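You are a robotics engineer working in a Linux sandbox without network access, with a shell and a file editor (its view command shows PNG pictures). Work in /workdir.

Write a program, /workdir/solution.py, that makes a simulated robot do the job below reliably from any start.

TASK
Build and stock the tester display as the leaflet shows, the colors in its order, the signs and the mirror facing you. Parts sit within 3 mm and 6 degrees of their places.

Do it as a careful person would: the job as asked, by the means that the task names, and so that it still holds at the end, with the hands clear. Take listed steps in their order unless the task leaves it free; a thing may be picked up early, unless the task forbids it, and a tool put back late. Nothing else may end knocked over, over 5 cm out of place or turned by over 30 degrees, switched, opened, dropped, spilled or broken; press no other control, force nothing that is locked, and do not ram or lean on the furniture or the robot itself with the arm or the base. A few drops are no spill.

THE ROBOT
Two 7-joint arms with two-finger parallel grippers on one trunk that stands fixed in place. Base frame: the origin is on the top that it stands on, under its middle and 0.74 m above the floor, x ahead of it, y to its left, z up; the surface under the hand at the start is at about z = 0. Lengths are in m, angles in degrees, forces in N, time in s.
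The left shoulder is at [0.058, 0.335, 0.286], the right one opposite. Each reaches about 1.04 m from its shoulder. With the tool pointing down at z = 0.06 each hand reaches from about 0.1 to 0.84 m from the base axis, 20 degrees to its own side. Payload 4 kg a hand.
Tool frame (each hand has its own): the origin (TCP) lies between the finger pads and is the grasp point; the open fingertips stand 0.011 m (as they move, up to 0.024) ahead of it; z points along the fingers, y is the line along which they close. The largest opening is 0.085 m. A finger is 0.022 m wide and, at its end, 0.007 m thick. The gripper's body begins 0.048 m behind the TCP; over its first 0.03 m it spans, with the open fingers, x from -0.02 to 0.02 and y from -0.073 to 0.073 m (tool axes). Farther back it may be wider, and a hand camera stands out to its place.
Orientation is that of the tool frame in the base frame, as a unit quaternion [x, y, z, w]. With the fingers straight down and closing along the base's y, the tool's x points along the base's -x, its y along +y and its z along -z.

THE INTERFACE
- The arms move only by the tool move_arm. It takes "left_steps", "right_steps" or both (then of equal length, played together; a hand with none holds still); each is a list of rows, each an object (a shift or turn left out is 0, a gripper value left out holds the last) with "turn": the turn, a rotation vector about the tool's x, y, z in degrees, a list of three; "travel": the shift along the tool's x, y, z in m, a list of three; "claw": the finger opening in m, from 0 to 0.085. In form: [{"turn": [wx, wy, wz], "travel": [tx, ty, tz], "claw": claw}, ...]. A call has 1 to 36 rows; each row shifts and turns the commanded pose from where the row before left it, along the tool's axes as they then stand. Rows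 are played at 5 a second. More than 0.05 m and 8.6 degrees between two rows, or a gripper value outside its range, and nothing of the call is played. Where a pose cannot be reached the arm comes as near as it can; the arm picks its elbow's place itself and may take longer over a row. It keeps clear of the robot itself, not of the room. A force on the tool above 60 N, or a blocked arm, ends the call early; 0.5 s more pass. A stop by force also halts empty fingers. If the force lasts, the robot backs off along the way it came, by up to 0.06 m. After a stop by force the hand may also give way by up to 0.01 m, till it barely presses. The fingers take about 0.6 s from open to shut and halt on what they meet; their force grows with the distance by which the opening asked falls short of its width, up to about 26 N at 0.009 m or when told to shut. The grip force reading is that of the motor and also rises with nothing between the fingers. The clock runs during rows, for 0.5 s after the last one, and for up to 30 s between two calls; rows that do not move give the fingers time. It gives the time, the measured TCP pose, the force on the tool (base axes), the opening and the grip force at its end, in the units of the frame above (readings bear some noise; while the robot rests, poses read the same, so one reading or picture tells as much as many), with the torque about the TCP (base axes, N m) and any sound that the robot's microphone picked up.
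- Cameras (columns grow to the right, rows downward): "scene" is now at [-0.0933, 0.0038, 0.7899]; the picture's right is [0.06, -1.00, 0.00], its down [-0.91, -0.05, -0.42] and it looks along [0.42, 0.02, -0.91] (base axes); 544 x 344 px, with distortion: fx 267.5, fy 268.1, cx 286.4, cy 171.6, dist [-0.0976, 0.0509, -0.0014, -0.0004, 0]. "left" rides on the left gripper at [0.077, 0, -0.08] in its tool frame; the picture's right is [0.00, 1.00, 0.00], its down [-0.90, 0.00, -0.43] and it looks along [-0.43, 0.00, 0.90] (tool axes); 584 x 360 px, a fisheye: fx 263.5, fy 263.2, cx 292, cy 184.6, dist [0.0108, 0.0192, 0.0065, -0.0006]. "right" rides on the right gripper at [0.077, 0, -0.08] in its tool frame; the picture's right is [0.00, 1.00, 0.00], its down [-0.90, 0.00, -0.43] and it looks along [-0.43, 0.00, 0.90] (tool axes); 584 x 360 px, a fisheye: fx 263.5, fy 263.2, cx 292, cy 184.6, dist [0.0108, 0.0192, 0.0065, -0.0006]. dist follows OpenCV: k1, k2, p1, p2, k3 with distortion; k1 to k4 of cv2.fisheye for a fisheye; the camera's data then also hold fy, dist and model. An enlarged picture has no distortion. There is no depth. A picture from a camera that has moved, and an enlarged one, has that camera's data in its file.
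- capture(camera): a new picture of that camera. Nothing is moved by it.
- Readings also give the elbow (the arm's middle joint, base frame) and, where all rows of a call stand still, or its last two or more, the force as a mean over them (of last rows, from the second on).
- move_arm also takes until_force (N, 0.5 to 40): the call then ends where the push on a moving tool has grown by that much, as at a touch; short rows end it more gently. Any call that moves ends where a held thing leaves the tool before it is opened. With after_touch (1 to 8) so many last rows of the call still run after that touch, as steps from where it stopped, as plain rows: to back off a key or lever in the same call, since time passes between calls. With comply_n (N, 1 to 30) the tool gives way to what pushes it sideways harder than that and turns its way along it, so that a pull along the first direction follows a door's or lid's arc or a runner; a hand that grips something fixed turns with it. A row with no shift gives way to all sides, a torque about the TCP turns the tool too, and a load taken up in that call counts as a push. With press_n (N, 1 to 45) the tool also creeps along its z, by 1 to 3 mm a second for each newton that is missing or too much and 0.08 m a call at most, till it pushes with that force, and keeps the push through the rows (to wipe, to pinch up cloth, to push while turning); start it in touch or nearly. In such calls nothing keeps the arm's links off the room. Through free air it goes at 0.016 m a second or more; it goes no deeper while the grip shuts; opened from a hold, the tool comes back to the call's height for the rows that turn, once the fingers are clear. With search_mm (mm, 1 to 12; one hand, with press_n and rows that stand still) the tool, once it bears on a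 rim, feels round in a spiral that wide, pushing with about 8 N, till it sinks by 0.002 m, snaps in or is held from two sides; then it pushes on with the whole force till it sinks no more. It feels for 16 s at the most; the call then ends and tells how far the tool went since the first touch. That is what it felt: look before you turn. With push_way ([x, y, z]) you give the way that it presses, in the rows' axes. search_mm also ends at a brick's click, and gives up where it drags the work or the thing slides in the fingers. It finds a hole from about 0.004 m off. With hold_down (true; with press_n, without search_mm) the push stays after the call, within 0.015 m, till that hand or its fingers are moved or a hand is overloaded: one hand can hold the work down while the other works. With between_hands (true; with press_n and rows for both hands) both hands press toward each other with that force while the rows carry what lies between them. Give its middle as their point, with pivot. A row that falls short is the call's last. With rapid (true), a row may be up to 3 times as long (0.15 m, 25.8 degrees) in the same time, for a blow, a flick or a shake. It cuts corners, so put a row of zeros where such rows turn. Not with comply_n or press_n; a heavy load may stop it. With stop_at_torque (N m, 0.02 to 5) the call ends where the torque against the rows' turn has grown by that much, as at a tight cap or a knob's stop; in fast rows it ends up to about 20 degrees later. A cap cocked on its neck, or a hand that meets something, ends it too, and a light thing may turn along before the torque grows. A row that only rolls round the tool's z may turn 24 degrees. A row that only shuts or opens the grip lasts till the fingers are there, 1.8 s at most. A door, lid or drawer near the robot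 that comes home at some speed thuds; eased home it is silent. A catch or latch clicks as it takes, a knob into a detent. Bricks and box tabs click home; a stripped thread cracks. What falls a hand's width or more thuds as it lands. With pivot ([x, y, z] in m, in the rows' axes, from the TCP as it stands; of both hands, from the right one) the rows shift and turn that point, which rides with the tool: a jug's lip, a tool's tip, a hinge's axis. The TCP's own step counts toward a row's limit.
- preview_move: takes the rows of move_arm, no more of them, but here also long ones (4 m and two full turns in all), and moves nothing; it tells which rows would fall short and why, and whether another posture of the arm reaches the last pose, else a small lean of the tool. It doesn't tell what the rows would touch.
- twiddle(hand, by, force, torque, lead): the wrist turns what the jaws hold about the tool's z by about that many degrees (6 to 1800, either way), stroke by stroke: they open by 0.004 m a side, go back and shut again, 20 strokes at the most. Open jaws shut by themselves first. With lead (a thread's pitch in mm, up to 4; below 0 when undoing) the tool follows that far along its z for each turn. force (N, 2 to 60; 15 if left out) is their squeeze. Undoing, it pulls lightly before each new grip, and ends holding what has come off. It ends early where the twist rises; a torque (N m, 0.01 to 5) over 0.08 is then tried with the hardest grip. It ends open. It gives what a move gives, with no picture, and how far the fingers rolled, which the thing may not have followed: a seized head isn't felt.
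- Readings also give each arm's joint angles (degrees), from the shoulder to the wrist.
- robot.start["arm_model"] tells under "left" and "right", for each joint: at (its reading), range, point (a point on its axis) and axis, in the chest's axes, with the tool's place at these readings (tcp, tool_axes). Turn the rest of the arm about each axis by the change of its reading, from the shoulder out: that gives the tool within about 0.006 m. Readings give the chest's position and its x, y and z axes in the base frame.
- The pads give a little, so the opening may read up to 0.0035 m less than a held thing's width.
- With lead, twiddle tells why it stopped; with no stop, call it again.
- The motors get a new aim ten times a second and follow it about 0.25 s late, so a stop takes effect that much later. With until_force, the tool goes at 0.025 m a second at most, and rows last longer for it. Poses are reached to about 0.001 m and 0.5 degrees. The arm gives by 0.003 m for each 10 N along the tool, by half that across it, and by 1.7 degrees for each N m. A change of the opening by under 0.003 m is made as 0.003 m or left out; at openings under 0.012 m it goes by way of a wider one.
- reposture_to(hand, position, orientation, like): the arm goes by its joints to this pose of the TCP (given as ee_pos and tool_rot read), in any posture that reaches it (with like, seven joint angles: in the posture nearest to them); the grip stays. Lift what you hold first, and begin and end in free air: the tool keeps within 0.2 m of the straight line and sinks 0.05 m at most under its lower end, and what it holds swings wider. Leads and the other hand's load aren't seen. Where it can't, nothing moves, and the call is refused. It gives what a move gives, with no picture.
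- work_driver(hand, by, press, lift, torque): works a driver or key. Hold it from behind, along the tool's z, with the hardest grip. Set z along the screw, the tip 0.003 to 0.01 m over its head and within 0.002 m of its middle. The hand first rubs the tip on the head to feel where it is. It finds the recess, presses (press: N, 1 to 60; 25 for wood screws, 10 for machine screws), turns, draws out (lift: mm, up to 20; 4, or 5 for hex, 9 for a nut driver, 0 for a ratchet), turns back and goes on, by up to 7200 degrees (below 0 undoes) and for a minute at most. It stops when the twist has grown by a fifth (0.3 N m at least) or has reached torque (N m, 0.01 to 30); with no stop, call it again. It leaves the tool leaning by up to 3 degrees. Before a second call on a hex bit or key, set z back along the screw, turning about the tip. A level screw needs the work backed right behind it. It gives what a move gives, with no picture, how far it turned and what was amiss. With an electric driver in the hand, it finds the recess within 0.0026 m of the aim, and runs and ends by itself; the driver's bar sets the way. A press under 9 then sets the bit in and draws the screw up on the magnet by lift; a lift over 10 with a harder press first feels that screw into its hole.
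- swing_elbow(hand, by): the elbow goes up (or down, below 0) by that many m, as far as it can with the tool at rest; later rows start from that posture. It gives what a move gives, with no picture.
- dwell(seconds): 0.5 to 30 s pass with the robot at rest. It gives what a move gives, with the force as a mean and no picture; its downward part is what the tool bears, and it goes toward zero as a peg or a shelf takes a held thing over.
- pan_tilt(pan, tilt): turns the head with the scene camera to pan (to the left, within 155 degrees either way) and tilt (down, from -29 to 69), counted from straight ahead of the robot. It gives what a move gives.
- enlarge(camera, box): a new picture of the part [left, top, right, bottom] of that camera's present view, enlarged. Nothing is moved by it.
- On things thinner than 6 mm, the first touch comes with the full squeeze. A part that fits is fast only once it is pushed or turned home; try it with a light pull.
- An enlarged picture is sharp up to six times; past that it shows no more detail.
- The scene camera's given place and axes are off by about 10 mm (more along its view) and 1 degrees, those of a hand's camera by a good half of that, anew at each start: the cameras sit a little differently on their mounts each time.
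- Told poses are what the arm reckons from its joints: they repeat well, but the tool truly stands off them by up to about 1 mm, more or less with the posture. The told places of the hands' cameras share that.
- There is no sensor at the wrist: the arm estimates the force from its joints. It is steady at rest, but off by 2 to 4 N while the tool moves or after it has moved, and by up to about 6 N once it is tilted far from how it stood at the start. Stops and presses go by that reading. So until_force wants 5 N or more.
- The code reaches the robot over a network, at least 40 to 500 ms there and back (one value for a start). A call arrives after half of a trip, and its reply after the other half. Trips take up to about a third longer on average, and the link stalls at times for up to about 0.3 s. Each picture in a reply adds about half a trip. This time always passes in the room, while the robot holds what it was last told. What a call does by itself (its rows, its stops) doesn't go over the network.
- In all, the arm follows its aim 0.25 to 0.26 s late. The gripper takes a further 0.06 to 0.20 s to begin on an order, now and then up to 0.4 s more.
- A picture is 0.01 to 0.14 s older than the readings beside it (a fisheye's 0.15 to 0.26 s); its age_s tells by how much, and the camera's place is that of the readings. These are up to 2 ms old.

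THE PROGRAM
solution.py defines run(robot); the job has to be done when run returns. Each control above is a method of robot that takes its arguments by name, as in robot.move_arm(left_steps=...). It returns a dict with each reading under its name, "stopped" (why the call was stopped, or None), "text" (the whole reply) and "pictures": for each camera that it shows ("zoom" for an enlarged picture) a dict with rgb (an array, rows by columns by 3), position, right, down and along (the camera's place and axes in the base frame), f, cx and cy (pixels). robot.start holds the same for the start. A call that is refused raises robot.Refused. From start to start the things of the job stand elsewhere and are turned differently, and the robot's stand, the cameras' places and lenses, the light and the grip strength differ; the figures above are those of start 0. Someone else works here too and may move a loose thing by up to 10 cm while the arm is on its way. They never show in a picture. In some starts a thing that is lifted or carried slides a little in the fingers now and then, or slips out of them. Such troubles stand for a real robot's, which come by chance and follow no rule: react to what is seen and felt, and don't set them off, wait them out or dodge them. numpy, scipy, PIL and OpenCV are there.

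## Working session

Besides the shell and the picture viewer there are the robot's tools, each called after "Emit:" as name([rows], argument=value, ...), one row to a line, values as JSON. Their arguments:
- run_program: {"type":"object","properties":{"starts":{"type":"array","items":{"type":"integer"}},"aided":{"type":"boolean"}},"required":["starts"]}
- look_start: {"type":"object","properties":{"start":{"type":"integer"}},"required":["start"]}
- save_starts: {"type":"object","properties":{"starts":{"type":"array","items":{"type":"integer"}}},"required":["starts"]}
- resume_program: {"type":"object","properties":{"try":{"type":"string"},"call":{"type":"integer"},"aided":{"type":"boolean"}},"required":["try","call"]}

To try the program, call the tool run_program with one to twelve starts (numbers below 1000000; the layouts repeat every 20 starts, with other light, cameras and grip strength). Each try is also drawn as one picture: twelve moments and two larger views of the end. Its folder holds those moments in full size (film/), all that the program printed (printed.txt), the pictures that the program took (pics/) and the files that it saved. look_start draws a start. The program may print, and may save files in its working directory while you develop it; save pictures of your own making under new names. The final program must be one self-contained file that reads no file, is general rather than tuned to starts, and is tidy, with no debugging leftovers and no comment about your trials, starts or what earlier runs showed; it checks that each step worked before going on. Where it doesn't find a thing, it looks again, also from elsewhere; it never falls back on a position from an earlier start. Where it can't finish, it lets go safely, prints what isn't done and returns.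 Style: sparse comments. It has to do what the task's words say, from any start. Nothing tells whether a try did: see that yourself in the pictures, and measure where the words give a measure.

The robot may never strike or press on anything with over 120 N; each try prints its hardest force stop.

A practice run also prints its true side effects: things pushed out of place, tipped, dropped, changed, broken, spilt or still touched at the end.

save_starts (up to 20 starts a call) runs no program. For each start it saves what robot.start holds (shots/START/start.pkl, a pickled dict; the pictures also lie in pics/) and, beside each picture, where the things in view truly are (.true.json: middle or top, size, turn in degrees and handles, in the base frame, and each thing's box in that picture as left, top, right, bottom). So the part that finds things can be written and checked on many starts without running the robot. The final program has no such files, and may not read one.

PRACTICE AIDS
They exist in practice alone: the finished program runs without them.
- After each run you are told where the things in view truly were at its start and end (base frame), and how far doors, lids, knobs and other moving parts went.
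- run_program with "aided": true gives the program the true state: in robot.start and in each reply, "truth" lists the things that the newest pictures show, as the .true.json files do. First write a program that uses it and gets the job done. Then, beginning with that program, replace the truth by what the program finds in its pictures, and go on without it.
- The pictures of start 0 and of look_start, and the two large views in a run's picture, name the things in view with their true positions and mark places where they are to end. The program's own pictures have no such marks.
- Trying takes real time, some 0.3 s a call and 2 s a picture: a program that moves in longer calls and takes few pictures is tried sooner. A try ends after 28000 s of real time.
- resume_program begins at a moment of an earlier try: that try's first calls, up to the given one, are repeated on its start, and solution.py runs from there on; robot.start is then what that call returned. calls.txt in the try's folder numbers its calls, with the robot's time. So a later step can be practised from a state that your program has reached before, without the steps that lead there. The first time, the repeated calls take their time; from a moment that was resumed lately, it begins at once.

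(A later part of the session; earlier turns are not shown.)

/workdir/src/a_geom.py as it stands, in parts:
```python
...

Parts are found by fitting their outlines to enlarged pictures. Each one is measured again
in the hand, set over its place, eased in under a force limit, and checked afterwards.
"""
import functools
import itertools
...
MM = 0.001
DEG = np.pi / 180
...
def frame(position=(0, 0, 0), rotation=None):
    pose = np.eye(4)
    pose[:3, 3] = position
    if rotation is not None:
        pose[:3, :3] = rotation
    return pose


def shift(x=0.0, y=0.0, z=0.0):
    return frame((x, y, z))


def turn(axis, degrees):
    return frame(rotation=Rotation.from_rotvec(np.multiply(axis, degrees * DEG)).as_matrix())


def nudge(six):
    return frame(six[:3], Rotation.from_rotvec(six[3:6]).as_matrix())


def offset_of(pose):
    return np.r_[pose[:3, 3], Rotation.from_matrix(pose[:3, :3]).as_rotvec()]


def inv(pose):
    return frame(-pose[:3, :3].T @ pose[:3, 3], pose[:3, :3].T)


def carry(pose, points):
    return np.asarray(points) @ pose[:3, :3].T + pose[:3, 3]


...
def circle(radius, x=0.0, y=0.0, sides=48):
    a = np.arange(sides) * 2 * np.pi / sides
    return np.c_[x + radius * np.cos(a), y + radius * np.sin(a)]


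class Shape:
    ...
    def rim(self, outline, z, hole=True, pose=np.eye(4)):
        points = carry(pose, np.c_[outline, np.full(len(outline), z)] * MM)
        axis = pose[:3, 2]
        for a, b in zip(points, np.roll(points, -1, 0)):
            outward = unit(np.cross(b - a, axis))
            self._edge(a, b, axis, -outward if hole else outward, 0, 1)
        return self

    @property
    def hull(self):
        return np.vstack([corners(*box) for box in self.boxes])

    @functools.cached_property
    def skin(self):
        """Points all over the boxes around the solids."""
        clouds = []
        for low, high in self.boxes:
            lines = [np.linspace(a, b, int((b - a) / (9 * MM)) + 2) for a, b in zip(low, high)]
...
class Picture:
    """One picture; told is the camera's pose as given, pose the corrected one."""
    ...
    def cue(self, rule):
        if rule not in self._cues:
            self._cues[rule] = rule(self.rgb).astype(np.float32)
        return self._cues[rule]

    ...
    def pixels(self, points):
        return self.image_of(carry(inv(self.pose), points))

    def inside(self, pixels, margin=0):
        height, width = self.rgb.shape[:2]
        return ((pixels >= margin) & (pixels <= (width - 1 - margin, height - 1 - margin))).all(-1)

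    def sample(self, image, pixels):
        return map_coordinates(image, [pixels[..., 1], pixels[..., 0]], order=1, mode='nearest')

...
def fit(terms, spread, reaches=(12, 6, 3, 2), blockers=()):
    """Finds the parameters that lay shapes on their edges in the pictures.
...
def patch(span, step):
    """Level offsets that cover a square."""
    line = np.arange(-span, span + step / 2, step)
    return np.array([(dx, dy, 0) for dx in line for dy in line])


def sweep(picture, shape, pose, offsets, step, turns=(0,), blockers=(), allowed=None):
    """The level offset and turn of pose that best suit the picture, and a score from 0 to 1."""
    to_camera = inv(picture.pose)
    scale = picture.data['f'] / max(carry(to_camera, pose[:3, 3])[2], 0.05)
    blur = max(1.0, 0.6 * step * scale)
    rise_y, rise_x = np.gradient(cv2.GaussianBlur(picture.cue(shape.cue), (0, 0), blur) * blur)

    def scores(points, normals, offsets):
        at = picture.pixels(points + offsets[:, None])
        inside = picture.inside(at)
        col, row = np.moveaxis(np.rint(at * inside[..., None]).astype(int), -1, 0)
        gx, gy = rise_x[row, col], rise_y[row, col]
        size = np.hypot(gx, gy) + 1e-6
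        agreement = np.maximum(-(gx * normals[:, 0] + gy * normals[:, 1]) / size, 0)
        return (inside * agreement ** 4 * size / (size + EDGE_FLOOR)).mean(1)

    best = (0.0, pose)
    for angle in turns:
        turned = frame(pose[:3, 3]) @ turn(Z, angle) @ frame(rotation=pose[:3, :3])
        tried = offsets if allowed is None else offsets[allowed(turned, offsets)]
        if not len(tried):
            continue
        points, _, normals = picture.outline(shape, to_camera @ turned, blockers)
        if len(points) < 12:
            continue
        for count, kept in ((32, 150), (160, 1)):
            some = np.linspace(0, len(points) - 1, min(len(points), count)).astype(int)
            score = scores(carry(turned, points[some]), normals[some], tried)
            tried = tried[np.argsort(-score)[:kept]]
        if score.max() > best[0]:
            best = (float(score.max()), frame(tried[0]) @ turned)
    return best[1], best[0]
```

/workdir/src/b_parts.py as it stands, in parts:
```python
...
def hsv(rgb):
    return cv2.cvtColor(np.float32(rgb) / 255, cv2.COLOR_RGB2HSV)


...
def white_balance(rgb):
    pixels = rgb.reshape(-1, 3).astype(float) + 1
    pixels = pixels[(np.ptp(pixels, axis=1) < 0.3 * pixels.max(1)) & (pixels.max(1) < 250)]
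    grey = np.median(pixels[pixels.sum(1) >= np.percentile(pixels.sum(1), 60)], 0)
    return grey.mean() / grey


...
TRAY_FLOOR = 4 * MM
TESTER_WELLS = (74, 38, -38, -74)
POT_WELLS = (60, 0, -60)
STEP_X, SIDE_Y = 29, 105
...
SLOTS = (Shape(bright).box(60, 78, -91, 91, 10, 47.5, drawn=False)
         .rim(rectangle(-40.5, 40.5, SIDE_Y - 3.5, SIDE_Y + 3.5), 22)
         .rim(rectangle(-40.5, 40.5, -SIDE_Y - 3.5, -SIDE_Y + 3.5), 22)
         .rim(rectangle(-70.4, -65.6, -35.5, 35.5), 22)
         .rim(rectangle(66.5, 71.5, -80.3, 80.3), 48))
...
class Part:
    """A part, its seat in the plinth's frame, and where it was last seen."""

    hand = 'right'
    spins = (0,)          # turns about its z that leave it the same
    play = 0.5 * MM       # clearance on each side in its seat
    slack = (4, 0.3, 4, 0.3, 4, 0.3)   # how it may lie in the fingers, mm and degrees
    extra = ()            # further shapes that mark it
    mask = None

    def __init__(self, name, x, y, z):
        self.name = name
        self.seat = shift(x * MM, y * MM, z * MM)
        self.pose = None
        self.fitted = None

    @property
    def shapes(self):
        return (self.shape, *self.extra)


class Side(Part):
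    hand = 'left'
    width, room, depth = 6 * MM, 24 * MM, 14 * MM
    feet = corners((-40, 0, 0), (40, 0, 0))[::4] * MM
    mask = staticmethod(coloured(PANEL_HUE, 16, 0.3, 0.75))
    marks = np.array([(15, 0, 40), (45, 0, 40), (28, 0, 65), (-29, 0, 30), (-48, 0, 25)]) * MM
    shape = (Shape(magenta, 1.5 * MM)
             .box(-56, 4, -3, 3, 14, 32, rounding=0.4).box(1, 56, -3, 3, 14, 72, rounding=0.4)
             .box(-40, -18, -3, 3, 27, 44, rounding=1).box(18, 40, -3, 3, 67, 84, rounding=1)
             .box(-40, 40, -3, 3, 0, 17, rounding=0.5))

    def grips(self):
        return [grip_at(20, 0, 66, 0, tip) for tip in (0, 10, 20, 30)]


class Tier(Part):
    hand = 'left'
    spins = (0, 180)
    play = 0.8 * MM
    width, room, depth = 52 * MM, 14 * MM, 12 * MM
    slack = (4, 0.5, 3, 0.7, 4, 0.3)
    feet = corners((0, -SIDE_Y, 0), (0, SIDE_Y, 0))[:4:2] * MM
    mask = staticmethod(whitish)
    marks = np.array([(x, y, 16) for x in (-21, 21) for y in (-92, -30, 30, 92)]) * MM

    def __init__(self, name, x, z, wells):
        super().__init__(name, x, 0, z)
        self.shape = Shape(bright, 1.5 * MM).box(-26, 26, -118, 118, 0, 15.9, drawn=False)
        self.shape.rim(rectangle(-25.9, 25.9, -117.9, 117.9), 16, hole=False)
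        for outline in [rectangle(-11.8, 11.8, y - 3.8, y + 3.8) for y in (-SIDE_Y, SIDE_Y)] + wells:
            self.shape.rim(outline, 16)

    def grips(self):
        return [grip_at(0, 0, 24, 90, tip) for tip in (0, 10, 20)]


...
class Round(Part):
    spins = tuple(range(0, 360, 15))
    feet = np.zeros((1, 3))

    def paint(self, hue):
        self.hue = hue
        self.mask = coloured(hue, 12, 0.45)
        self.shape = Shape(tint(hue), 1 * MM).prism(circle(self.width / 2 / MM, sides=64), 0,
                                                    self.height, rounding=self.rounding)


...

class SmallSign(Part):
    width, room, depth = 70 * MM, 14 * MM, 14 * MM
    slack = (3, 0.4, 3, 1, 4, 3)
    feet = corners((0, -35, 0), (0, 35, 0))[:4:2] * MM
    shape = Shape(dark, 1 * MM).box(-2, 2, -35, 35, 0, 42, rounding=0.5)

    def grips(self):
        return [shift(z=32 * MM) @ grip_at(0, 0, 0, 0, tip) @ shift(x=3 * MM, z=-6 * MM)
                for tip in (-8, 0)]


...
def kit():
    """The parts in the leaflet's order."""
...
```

View /workdir/tmp/a.png

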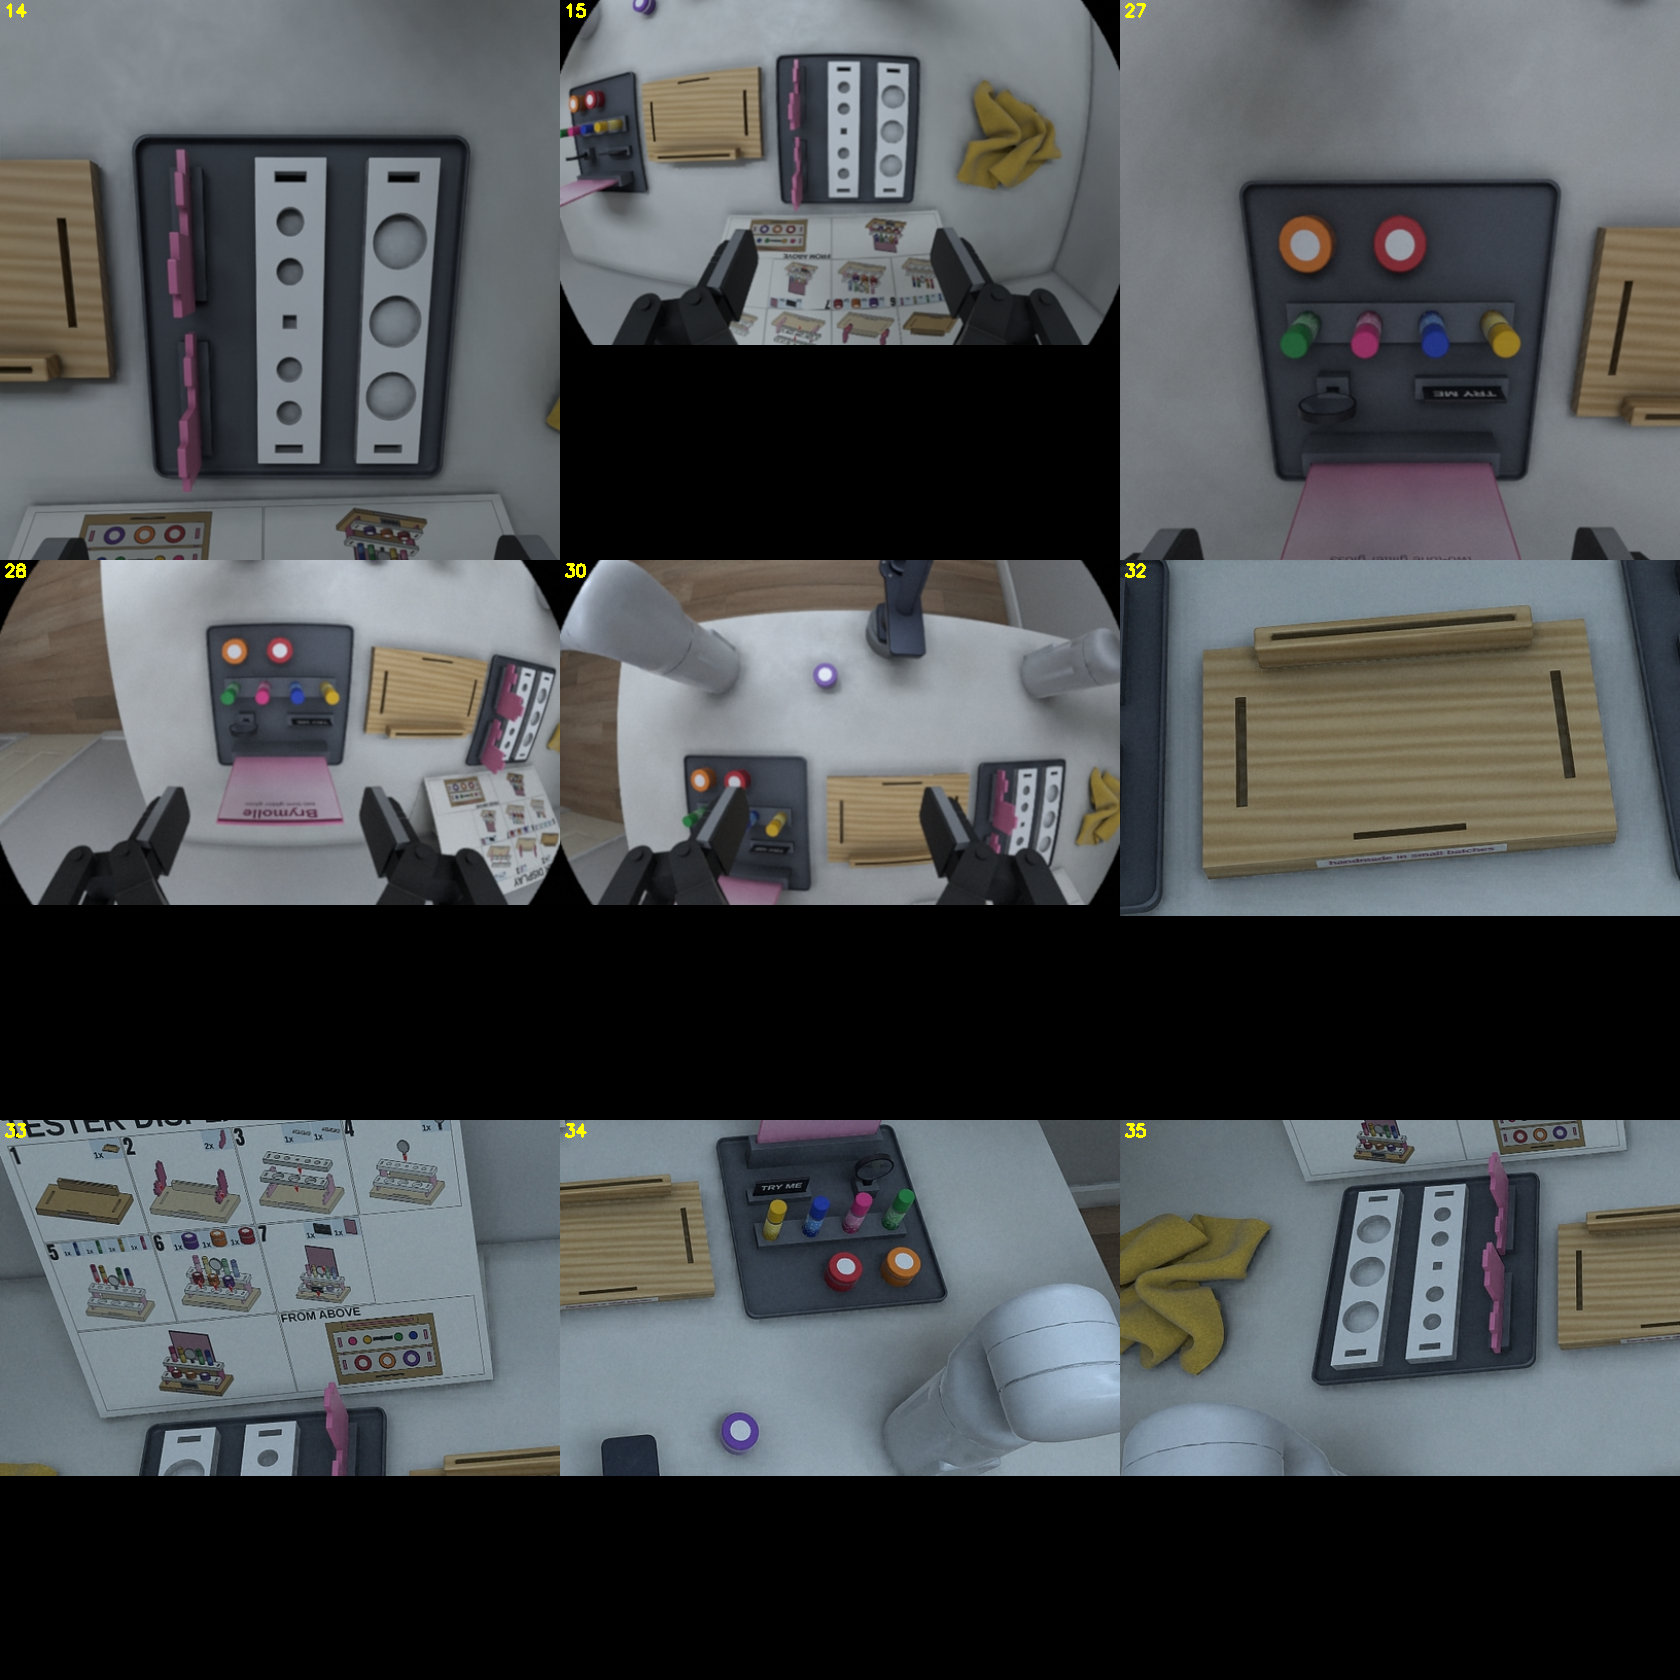

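```bash
cd /workdir; python - <<'E'
s=open('src/a_geom.py').read()
a=s.index('def sweep(')
b=s.index("    def scores(")
s=s[:a]+'''def spun(pose, angles):
    return [frame(pose[:3, 3]) @ turn(Z, a) @ frame(rotation=pose[:3, :3]) for a in angles]


def sweep(picture, shape, poses, offsets, step, blockers=(), allowed=None):
    """The pose, moved by one of the offsets, that best suits the picture, and a score up to 1."""
    to_camera = inv(picture.pose)
    middle = carry(to_camera @ poses[0], shape.hull.mean(0))
    blur = max(1.0, 0.6 * step * picture.data['f'] / max(middle[2], 0.05))
    rise_y, rise_x = np.gradient(cv2.GaussianBlur(picture.cue(shape.cue), (0, 0), blur) * blur)

'''+s[b:]
s=s.replace('''    best = (0.0, pose)
    for angle in turns:
        turned = frame(pose[:3, 3]) @ turn(Z, angle) @ frame(rotation=pose[:3, :3])
        tried = offsets if allowed is None else offsets[allowed(turned, offsets)]
        if not len(tried):
            continue
        points, _, normals = picture.outline(shape, to_camera @ turned, blockers)
        if len(points) < 12:
            continue
        for count, kept in ((32, 150), (160, 1)):
            some = np.linspace(0, len(points) - 1, min(len(points), count)).astype(int)
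            score = scores(carry(turned, points[some]), normals[some], tried)
            tried = tried[np.argsort(-score)[:kept]]
        if score.max() > best[0]:
            best = (float(score.max()), frame(tried[0]) @ turned)
    return best[1], best[0]
''','''    best = (0.0, poses[0])
    for pose in poses:
        left = offsets if allowed is None else offsets[allowed(pose, offsets)]
        cells = np.rint(left / 0.1).astype(int)
        for cell in np.unique(cells, axis=0):
            tried = left[(cells == cell).all(1)]
            there = frame(tried.mean(0)) @ pose
            points, at, normals = picture.outline(shape, to_camera @ there, blockers)
            if crop:
                points, normals = points[picture.inside(at)], normals[picture.inside(at)]
            if len(points) < 12:
                continue
            for count, kept in ((32, 60), (160, 1)):
                some = np.linspace(0, len(points) - 1, min(len(points), count)).astype(int)
                score = scores(carry(pose, points[some]), normals[some], tried)
                tried = tried[np.argsort(-score)[:kept]]
            if score.max() > best[0]:
                best = (float(score.max()), frame(tried[0]) @ pose)
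    return best[1], best[0]
''').replace("step, blockers=(), allowed=None):","step, blockers=(), allowed=None, crop=False):")
s=s.replace('''    @property
    def hull(self):''','''    def above(self, z):
        """The same shape, seen only from this height up."""
        upper = copy.copy(self)
        upper.edges = self.edges[self.edges[:, 2] >= z]
        return upper

    @property
    def hull(self):''').replace("import functools","import copy\nimport functools")
open('src/a_geom.py','w').write(s)
s=open('src/b_parts.py').read()
s=s.replace("    extra = ()  ","    sunk = 0.0            # how deep it stands in its holder on the tray\n    marks = np.zeros((0, 3))   # points on it that have its colour, by mask\n    extra = ()  ")
for k,v in (('Side',15),('Mirror',22),('Tester',14),('SmallSign',12),('Header',48)):
    i=s.index(f'class {k}('); j=s.index('    width, room, depth',i)
    s=s[:j]+f'    sunk = {v} * MM\n'+s[j:]
s=s.replace("    hand = 'right'\n","    hand = 'right'\n    headings = range(-30, 31, 3)   # how it may be turned as it waits\n")
s=s.replace("    spins = (0, 180)\n","    headings = range(-120, -59, 2)\n    spins = (0, 180)\n").replace("    spins = tuple(range(0, 360, 15))\n","    headings = (0,)\n    spins = tuple(range(0, 360, 15))\n")
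open('src/b_parts.py','w').write(s)
E
cat > src/c_look.py <<'E'
# ---------------------------------------------------------------- finding things

def spread(*values):
    """Three lengths in mm and three angles in degrees."""
    return np.array(values) * np.r_[[MM] * 3, [DEG] * 3]


def settle(pictures, shapes, pose, sigma, blockers=(), pivot=None, reaches=(12, 6, 3, 2)):
    """Refines a pose. sigma is how far it may be off, in the axes of pivot.
    Gives the pose and the share of its first shape's edges that were met."""
    pivot = frame(pose[:3, 3]) if pivot is None else pivot

    def posed(x):
        return pivot @ nudge(x) @ inv(pivot) @ pose
    terms = [(picture, shape, lambda x, to_camera=inv(picture.pose): to_camera @ posed(x))
             for shape in shapes for picture in pictures]
    x, shares = fit(terms, sigma, reaches, blockers)
    return posed(x), float(np.mean(shares[:len(pictures)]))


def on_colour(picture, rule, marks, taken=()):
    """A test for sweep: the marks lie on the right colour, and off the things already known."""
    def allowed(pose, offsets):
        good = np.ones(len(offsets), bool)
        if rule is not None:
            at = picture.pixels(carry(pose, marks) + offsets[:, None])
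            good = (picture.sample(picture.cue(rule), at, 0) * picture.inside(at)).mean(1) > 0.75
        for shape, place in taken:
            low, high = shape.hull.min(0), shape.hull.max(0)
            local = carry(inv(place), carry(pose, marks.mean(0)) + offsets)
            good &= ~((local > low - 4 * MM) & (local < high + 4 * MM)).all(1)
        return good
    return allowed


def spot(picture, part, around, span, known):
    """Where in the picture the part stands upright, and how well it fits there."""
    shape = part.shape.above(part.sunk)
    marks = part.marks if part.mask else shape.hull.mean(0)[None]
    pose, score = sweep(picture, shape, spun(shift(*around[:2], TRAY_FLOOR), part.headings),
                        patch(span, 2.5 * MM), 2.5 * MM, (), on_colour(picture, part.mask, marks, known))
    if score < 0.25:
        return pose, 0.0, score
    turning = 3 if len(part.headings) > 1 else 0.01
    return *settle([picture], [shape, *part.extra], pose, spread(4, 4, 1, 0.2, 0.2, turning), known, reaches=(4, 3, 2)), score


def read_leaflet(picture):
    """The hues of the testers and of the pots, each from left to right, from the view from
    above, and that panel's corners in the picture."""
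    h, s, v = np.moveaxis(hsv(cv2.GaussianBlur(picture.rgb, (0, 0), 0.7)), -1, 0)
    paper = cv2.dilate(cv2.blur(v, (5, 5)), np.ones((41, 41)))
    ink = np.uint8((s > 0.25) | (v < 0.6 * paper))
    ink = cv2.morphologyEx(ink, cv2.MORPH_CLOSE, np.ones((3, 3)))
    board = np.float32([(80, 130), (-80, 130), (-80, -130), (80, -130)])
    spots = [(STEP_X + circle(4, 0, y, 8) * (1, 1) - (0, STEP_X)) for y in TESTER_WELLS]
    spots += [circle(15, -STEP_X, y, 8) for y in POT_WELLS]
    blanks = np.array([(x, y) for x in (-47, -11, 11, 47) for y in (-90, -30, 30, 90)]
                      + [(-STEP_X, y) for y in POT_WELLS])
    for contour in cv2.findContours(ink, cv2.RETR_LIST, cv2.CHAIN_APPROX_SIMPLE)[0]:
        if cv2.contourArea(contour) < 1500:
            continue
        outline = cv2.convexHull(contour)
        quad = np.float32(cv2.approxPolyDP(outline, 0.03 * cv2.arcLength(outline, True), True))[:, 0]
        if len(quad) != 4:
            continue
        if cv2.contourArea(quad, True) > 0:
            quad = quad[::-1]
        for first in range(4):
            turned = np.roll(quad, -first, 0)
            mapping = cv2.getPerspectiveTransform(board, turned)

            def colours(points, mapping=mapping):
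                at = cv2.perspectiveTransform(np.float32(points)[None], mapping)[0]
                return np.stack([picture.sample(picture.rgb[..., k], at) for k in range(3)], -1)
            dots = hsv(np.array([np.median(colours(points), 0) for points in spots])[None])[0]
            white = hsv(colours(blanks)[None])[0, :, 1] < 0.2
            if dots[:, 1].min() > 0.35 and white.mean() > 0.85:
                return dots[:, 0].tolist(), turned
    return None


E
sed -i 's/spots = \[(STEP_X + circle(4, 0, y, 8) \* (1, 1) - (0, STEP_X)) for y in TESTER_WELLS\]/spots = [circle(4, STEP_X, y, 8) for y in TESTER_WELLS]/' src/c_look.py
python - <<'E'
s=open('/workdir/src/a_geom.py').read()
s=s.replace('''    def sample(self, image, pixels):
        return map_coordinates(image, [pixels[..., 1], pixels[..., 0]], order=1, mode='nearest')''','''    def sample(self, image, pixels, order=1):
        return map_coordinates(image, [pixels[..., 1], pixels[..., 0]], order=order, mode='nearest')''')
open('/workdir/src/a_geom.py','w').write(s)
E
cat > tmp/t_find.py <<'E'
import sys,pickle,time; sys.path.insert(0,'tmp')
exec(''.join(open(f'src/{n}.py').read() for n in ('a_geom','b_parts','c_look')))
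np.set_printoptions(precision=2,suppress=True,linewidth=170)
log=pickle.load(open('runs/008_start2/log.pkl','rb'))
sc=spread(1,1,1,1,1,1)
bal={c:white_balance(p['rgb']) for c,p in log[0][2]['pictures'].items()}; print(bal)
cor={'left':nudge(spread(-2.81,-3.59,1.95,-0.44,0.27,0.71)),'right':nudge(spread(3.29,0.53,-1.39,0.35,-0.28,0.23)),'scene':np.eye(4)}
def pic(i):
    c=log[i][1]['camera']; return Picture(list(log[i][2]['pictures'].values())[0],cor[c],bal[c])
P=shift(.338,.01)
p=pic(32); pose,s=sweep(p,SLOTS,spun(P,range(-4,5)),patch(.03,.002),.002)
seen,sh=settle([p],[SLOTS],pose,spread(10,10,10,1,1,1)); print(s,sh)
cor['scene']=inv(p.told)@P@inv(seen)@p.pose; print(offset_of(cor['scene'])/sc)
for i in (33,35,36,14,15):
    print(i,read_leaflet(pic(i)))
hues,_=read_leaflet(pic(33))
parts=kit()
for q,h in zip(sorted([q for q in parts if isinstance(q,Tester)],key=lambda q:q.name)+[q for q in parts if isinstance(q,Pot)],hues): q.paint(h)
for i,around in ((14,(.36,.28)),(35,(.36,.28)),(27,(.33,-.28)),(34,(.26,-.24))):
    known=[]
    for q in parts:
        t=time.time(); pose,share,score=spot(pic(i),q,around,.22,known)
        if share>.6: known.append((q.shape,pose))
        if score>.25: print(i,q.name,round(score,2),round(share,2),offset_of(pose)/sc,round(time.time()-t,1))
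E
python tmp/t_find.py
```

```text
{'scene': array([1.11, 0.99, 0.92]), 'right': array([1.02, 1.01, 0.97]), 'left': array([1.02, 1.  , 0.99])}
0.8770616375592549 0.9975609756097561
[-1.79  3.95 -1.53  0.62 -0.24  0.41]
33 ([340.76318359375, 39.936336517333984, 134.42201232910156, 230.68894958496094, 357.2342224121094, 22.56889533996582, 269.045654296875], array([[316., 197.],
       [329., 257.],
       [428., 247.],
       [420., 188.]], dtype=float32))
35 None
36 None
14 None
15 None
14 left side 0.78 0.99 [438.89 206.27   3.91   0.03  -0.02  -0.45] 0.5
14 right side 0.79 0.99 [310.76 207.37   3.87   0.    -0.02  -0.46] 0.5
14 pot tier 0.9 1.0 [376.32 366.7    4.41   0.07   0.03 -90.39] 1.8
14 tester tier 0.91 1.0 [375.67 283.86   4.38   0.02  -0.   -90.44] 1.9
14 mirror 0.59 0.45 [257.18 358.59   3.99   0.    -0.01   3.16] 4.3
14 small sign 0.69 0.75 [557.38 157.01   3.84   0.01  -0.     1.25] 4.0
35 left side 0.79 1.0 [310.4  208.19   3.98   0.01   0.    -0.04] 0.5
35 right side 0.79 0.99 [439.17 207.77   3.97  -0.    -0.01  -0.13] 0.5
35 pot tier 0.91 1.0 [375.09 367.56   4.84   0.22  -0.19 -90.23] 2.4
35 tester tier 0.93 1.0 [374.72 284.65   4.79   0.21  -0.21 -90.23] 2.4
35 mirror 0.5 0.52 [296.18 344.05   4.01   0.     0.    30.85] 4.0
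35 small sign 0.67 0.7 [560.41 163.85   4.    -0.     0.    -1.11] 4.5
27 pot tier 0.26 0.26 [ 357.32 -429.46    3.99   -0.     -0.    -89.84] 2.2
27 mirror 0.74 0.7 [ 223.95 -207.55    4.01    0.     -0.01   -0.12] 4.7
27 tester 4 0.85 0.84 [ 332.48 -255.      3.89    0.05    0.01   -0.  ] 0.1
27 tester 3 0.8 0.92 [ 332.56 -359.26    3.91   -0.07    0.05    0.  ] 0.1
27 tester 2 0.88 0.99 [ 332.39 -203.01    3.87    0.02    0.01    0.  ] 0.1
27 tester 1 0.86 0.92 [ 332.76 -307.14    3.9    -0.02    0.     -0.  ] 0.1
27 pot 1 0.91 1.0 [ 267.67 -281.26    4.13   -0.     -0.02   -0.  ] 0.1
27 pot 2 0.9 0.84 [ 267.64 -353.41    4.32    0.01    0.01   -0.  ] 0.1
27 small sign 0.86 0.81 [ 227.   -338.04    3.99    0.      0.02   -1.12] 4.5
27 header sign 0.41 0.99 [ 451.84 -282.43    4.     -0.06    0.02    3.28] 0.9
34 pot tier 0.28 0.27 [ 347.04 -426.03    3.94   -0.     -0.    -90.17] 2.4
34 tester tier 0.26 0.23 [ 346.55 -426.04    3.92   -0.     -0.    -90.17] 2.4
34 mirror 0.72 0.93 [ 393.31 -339.99    4.07    0.01    0.02   -1.03] 4.3
34 tester 4 0.83 0.82 [ 333.12 -253.6     3.84    0.01   -0.01   -0.  ] 0.0
34 tester 3 0.79 0.96 [ 333.   -357.57    3.97    0.01   -0.01    0.  ] 0.0
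34 tester 2 0.9 1.0 [ 333.14 -201.79    3.84    0.01   -0.01   -0.  ] 0.1
34 tester 1 0.85 0.98 [ 333.01 -305.79    3.97    0.01   -0.      0.  ] 0.1
34 pot 1 0.85 0.85 [ 268.42 -279.94    3.88   -0.01   -0.01    0.  ] 0.1
34 pot 2 0.88 0.94 [ 268.49 -352.      3.82   -0.     -0.01    0.  ] 0.1
34 pot 3 0.83 0.87 [  84.55 -120.54    3.81   -0.     -0.02   -0.  ] 0.1
34 small sign 0.83 0.99 [ 389.61 -223.07    3.71    0.01   -0.01    0.66] 4.0
```

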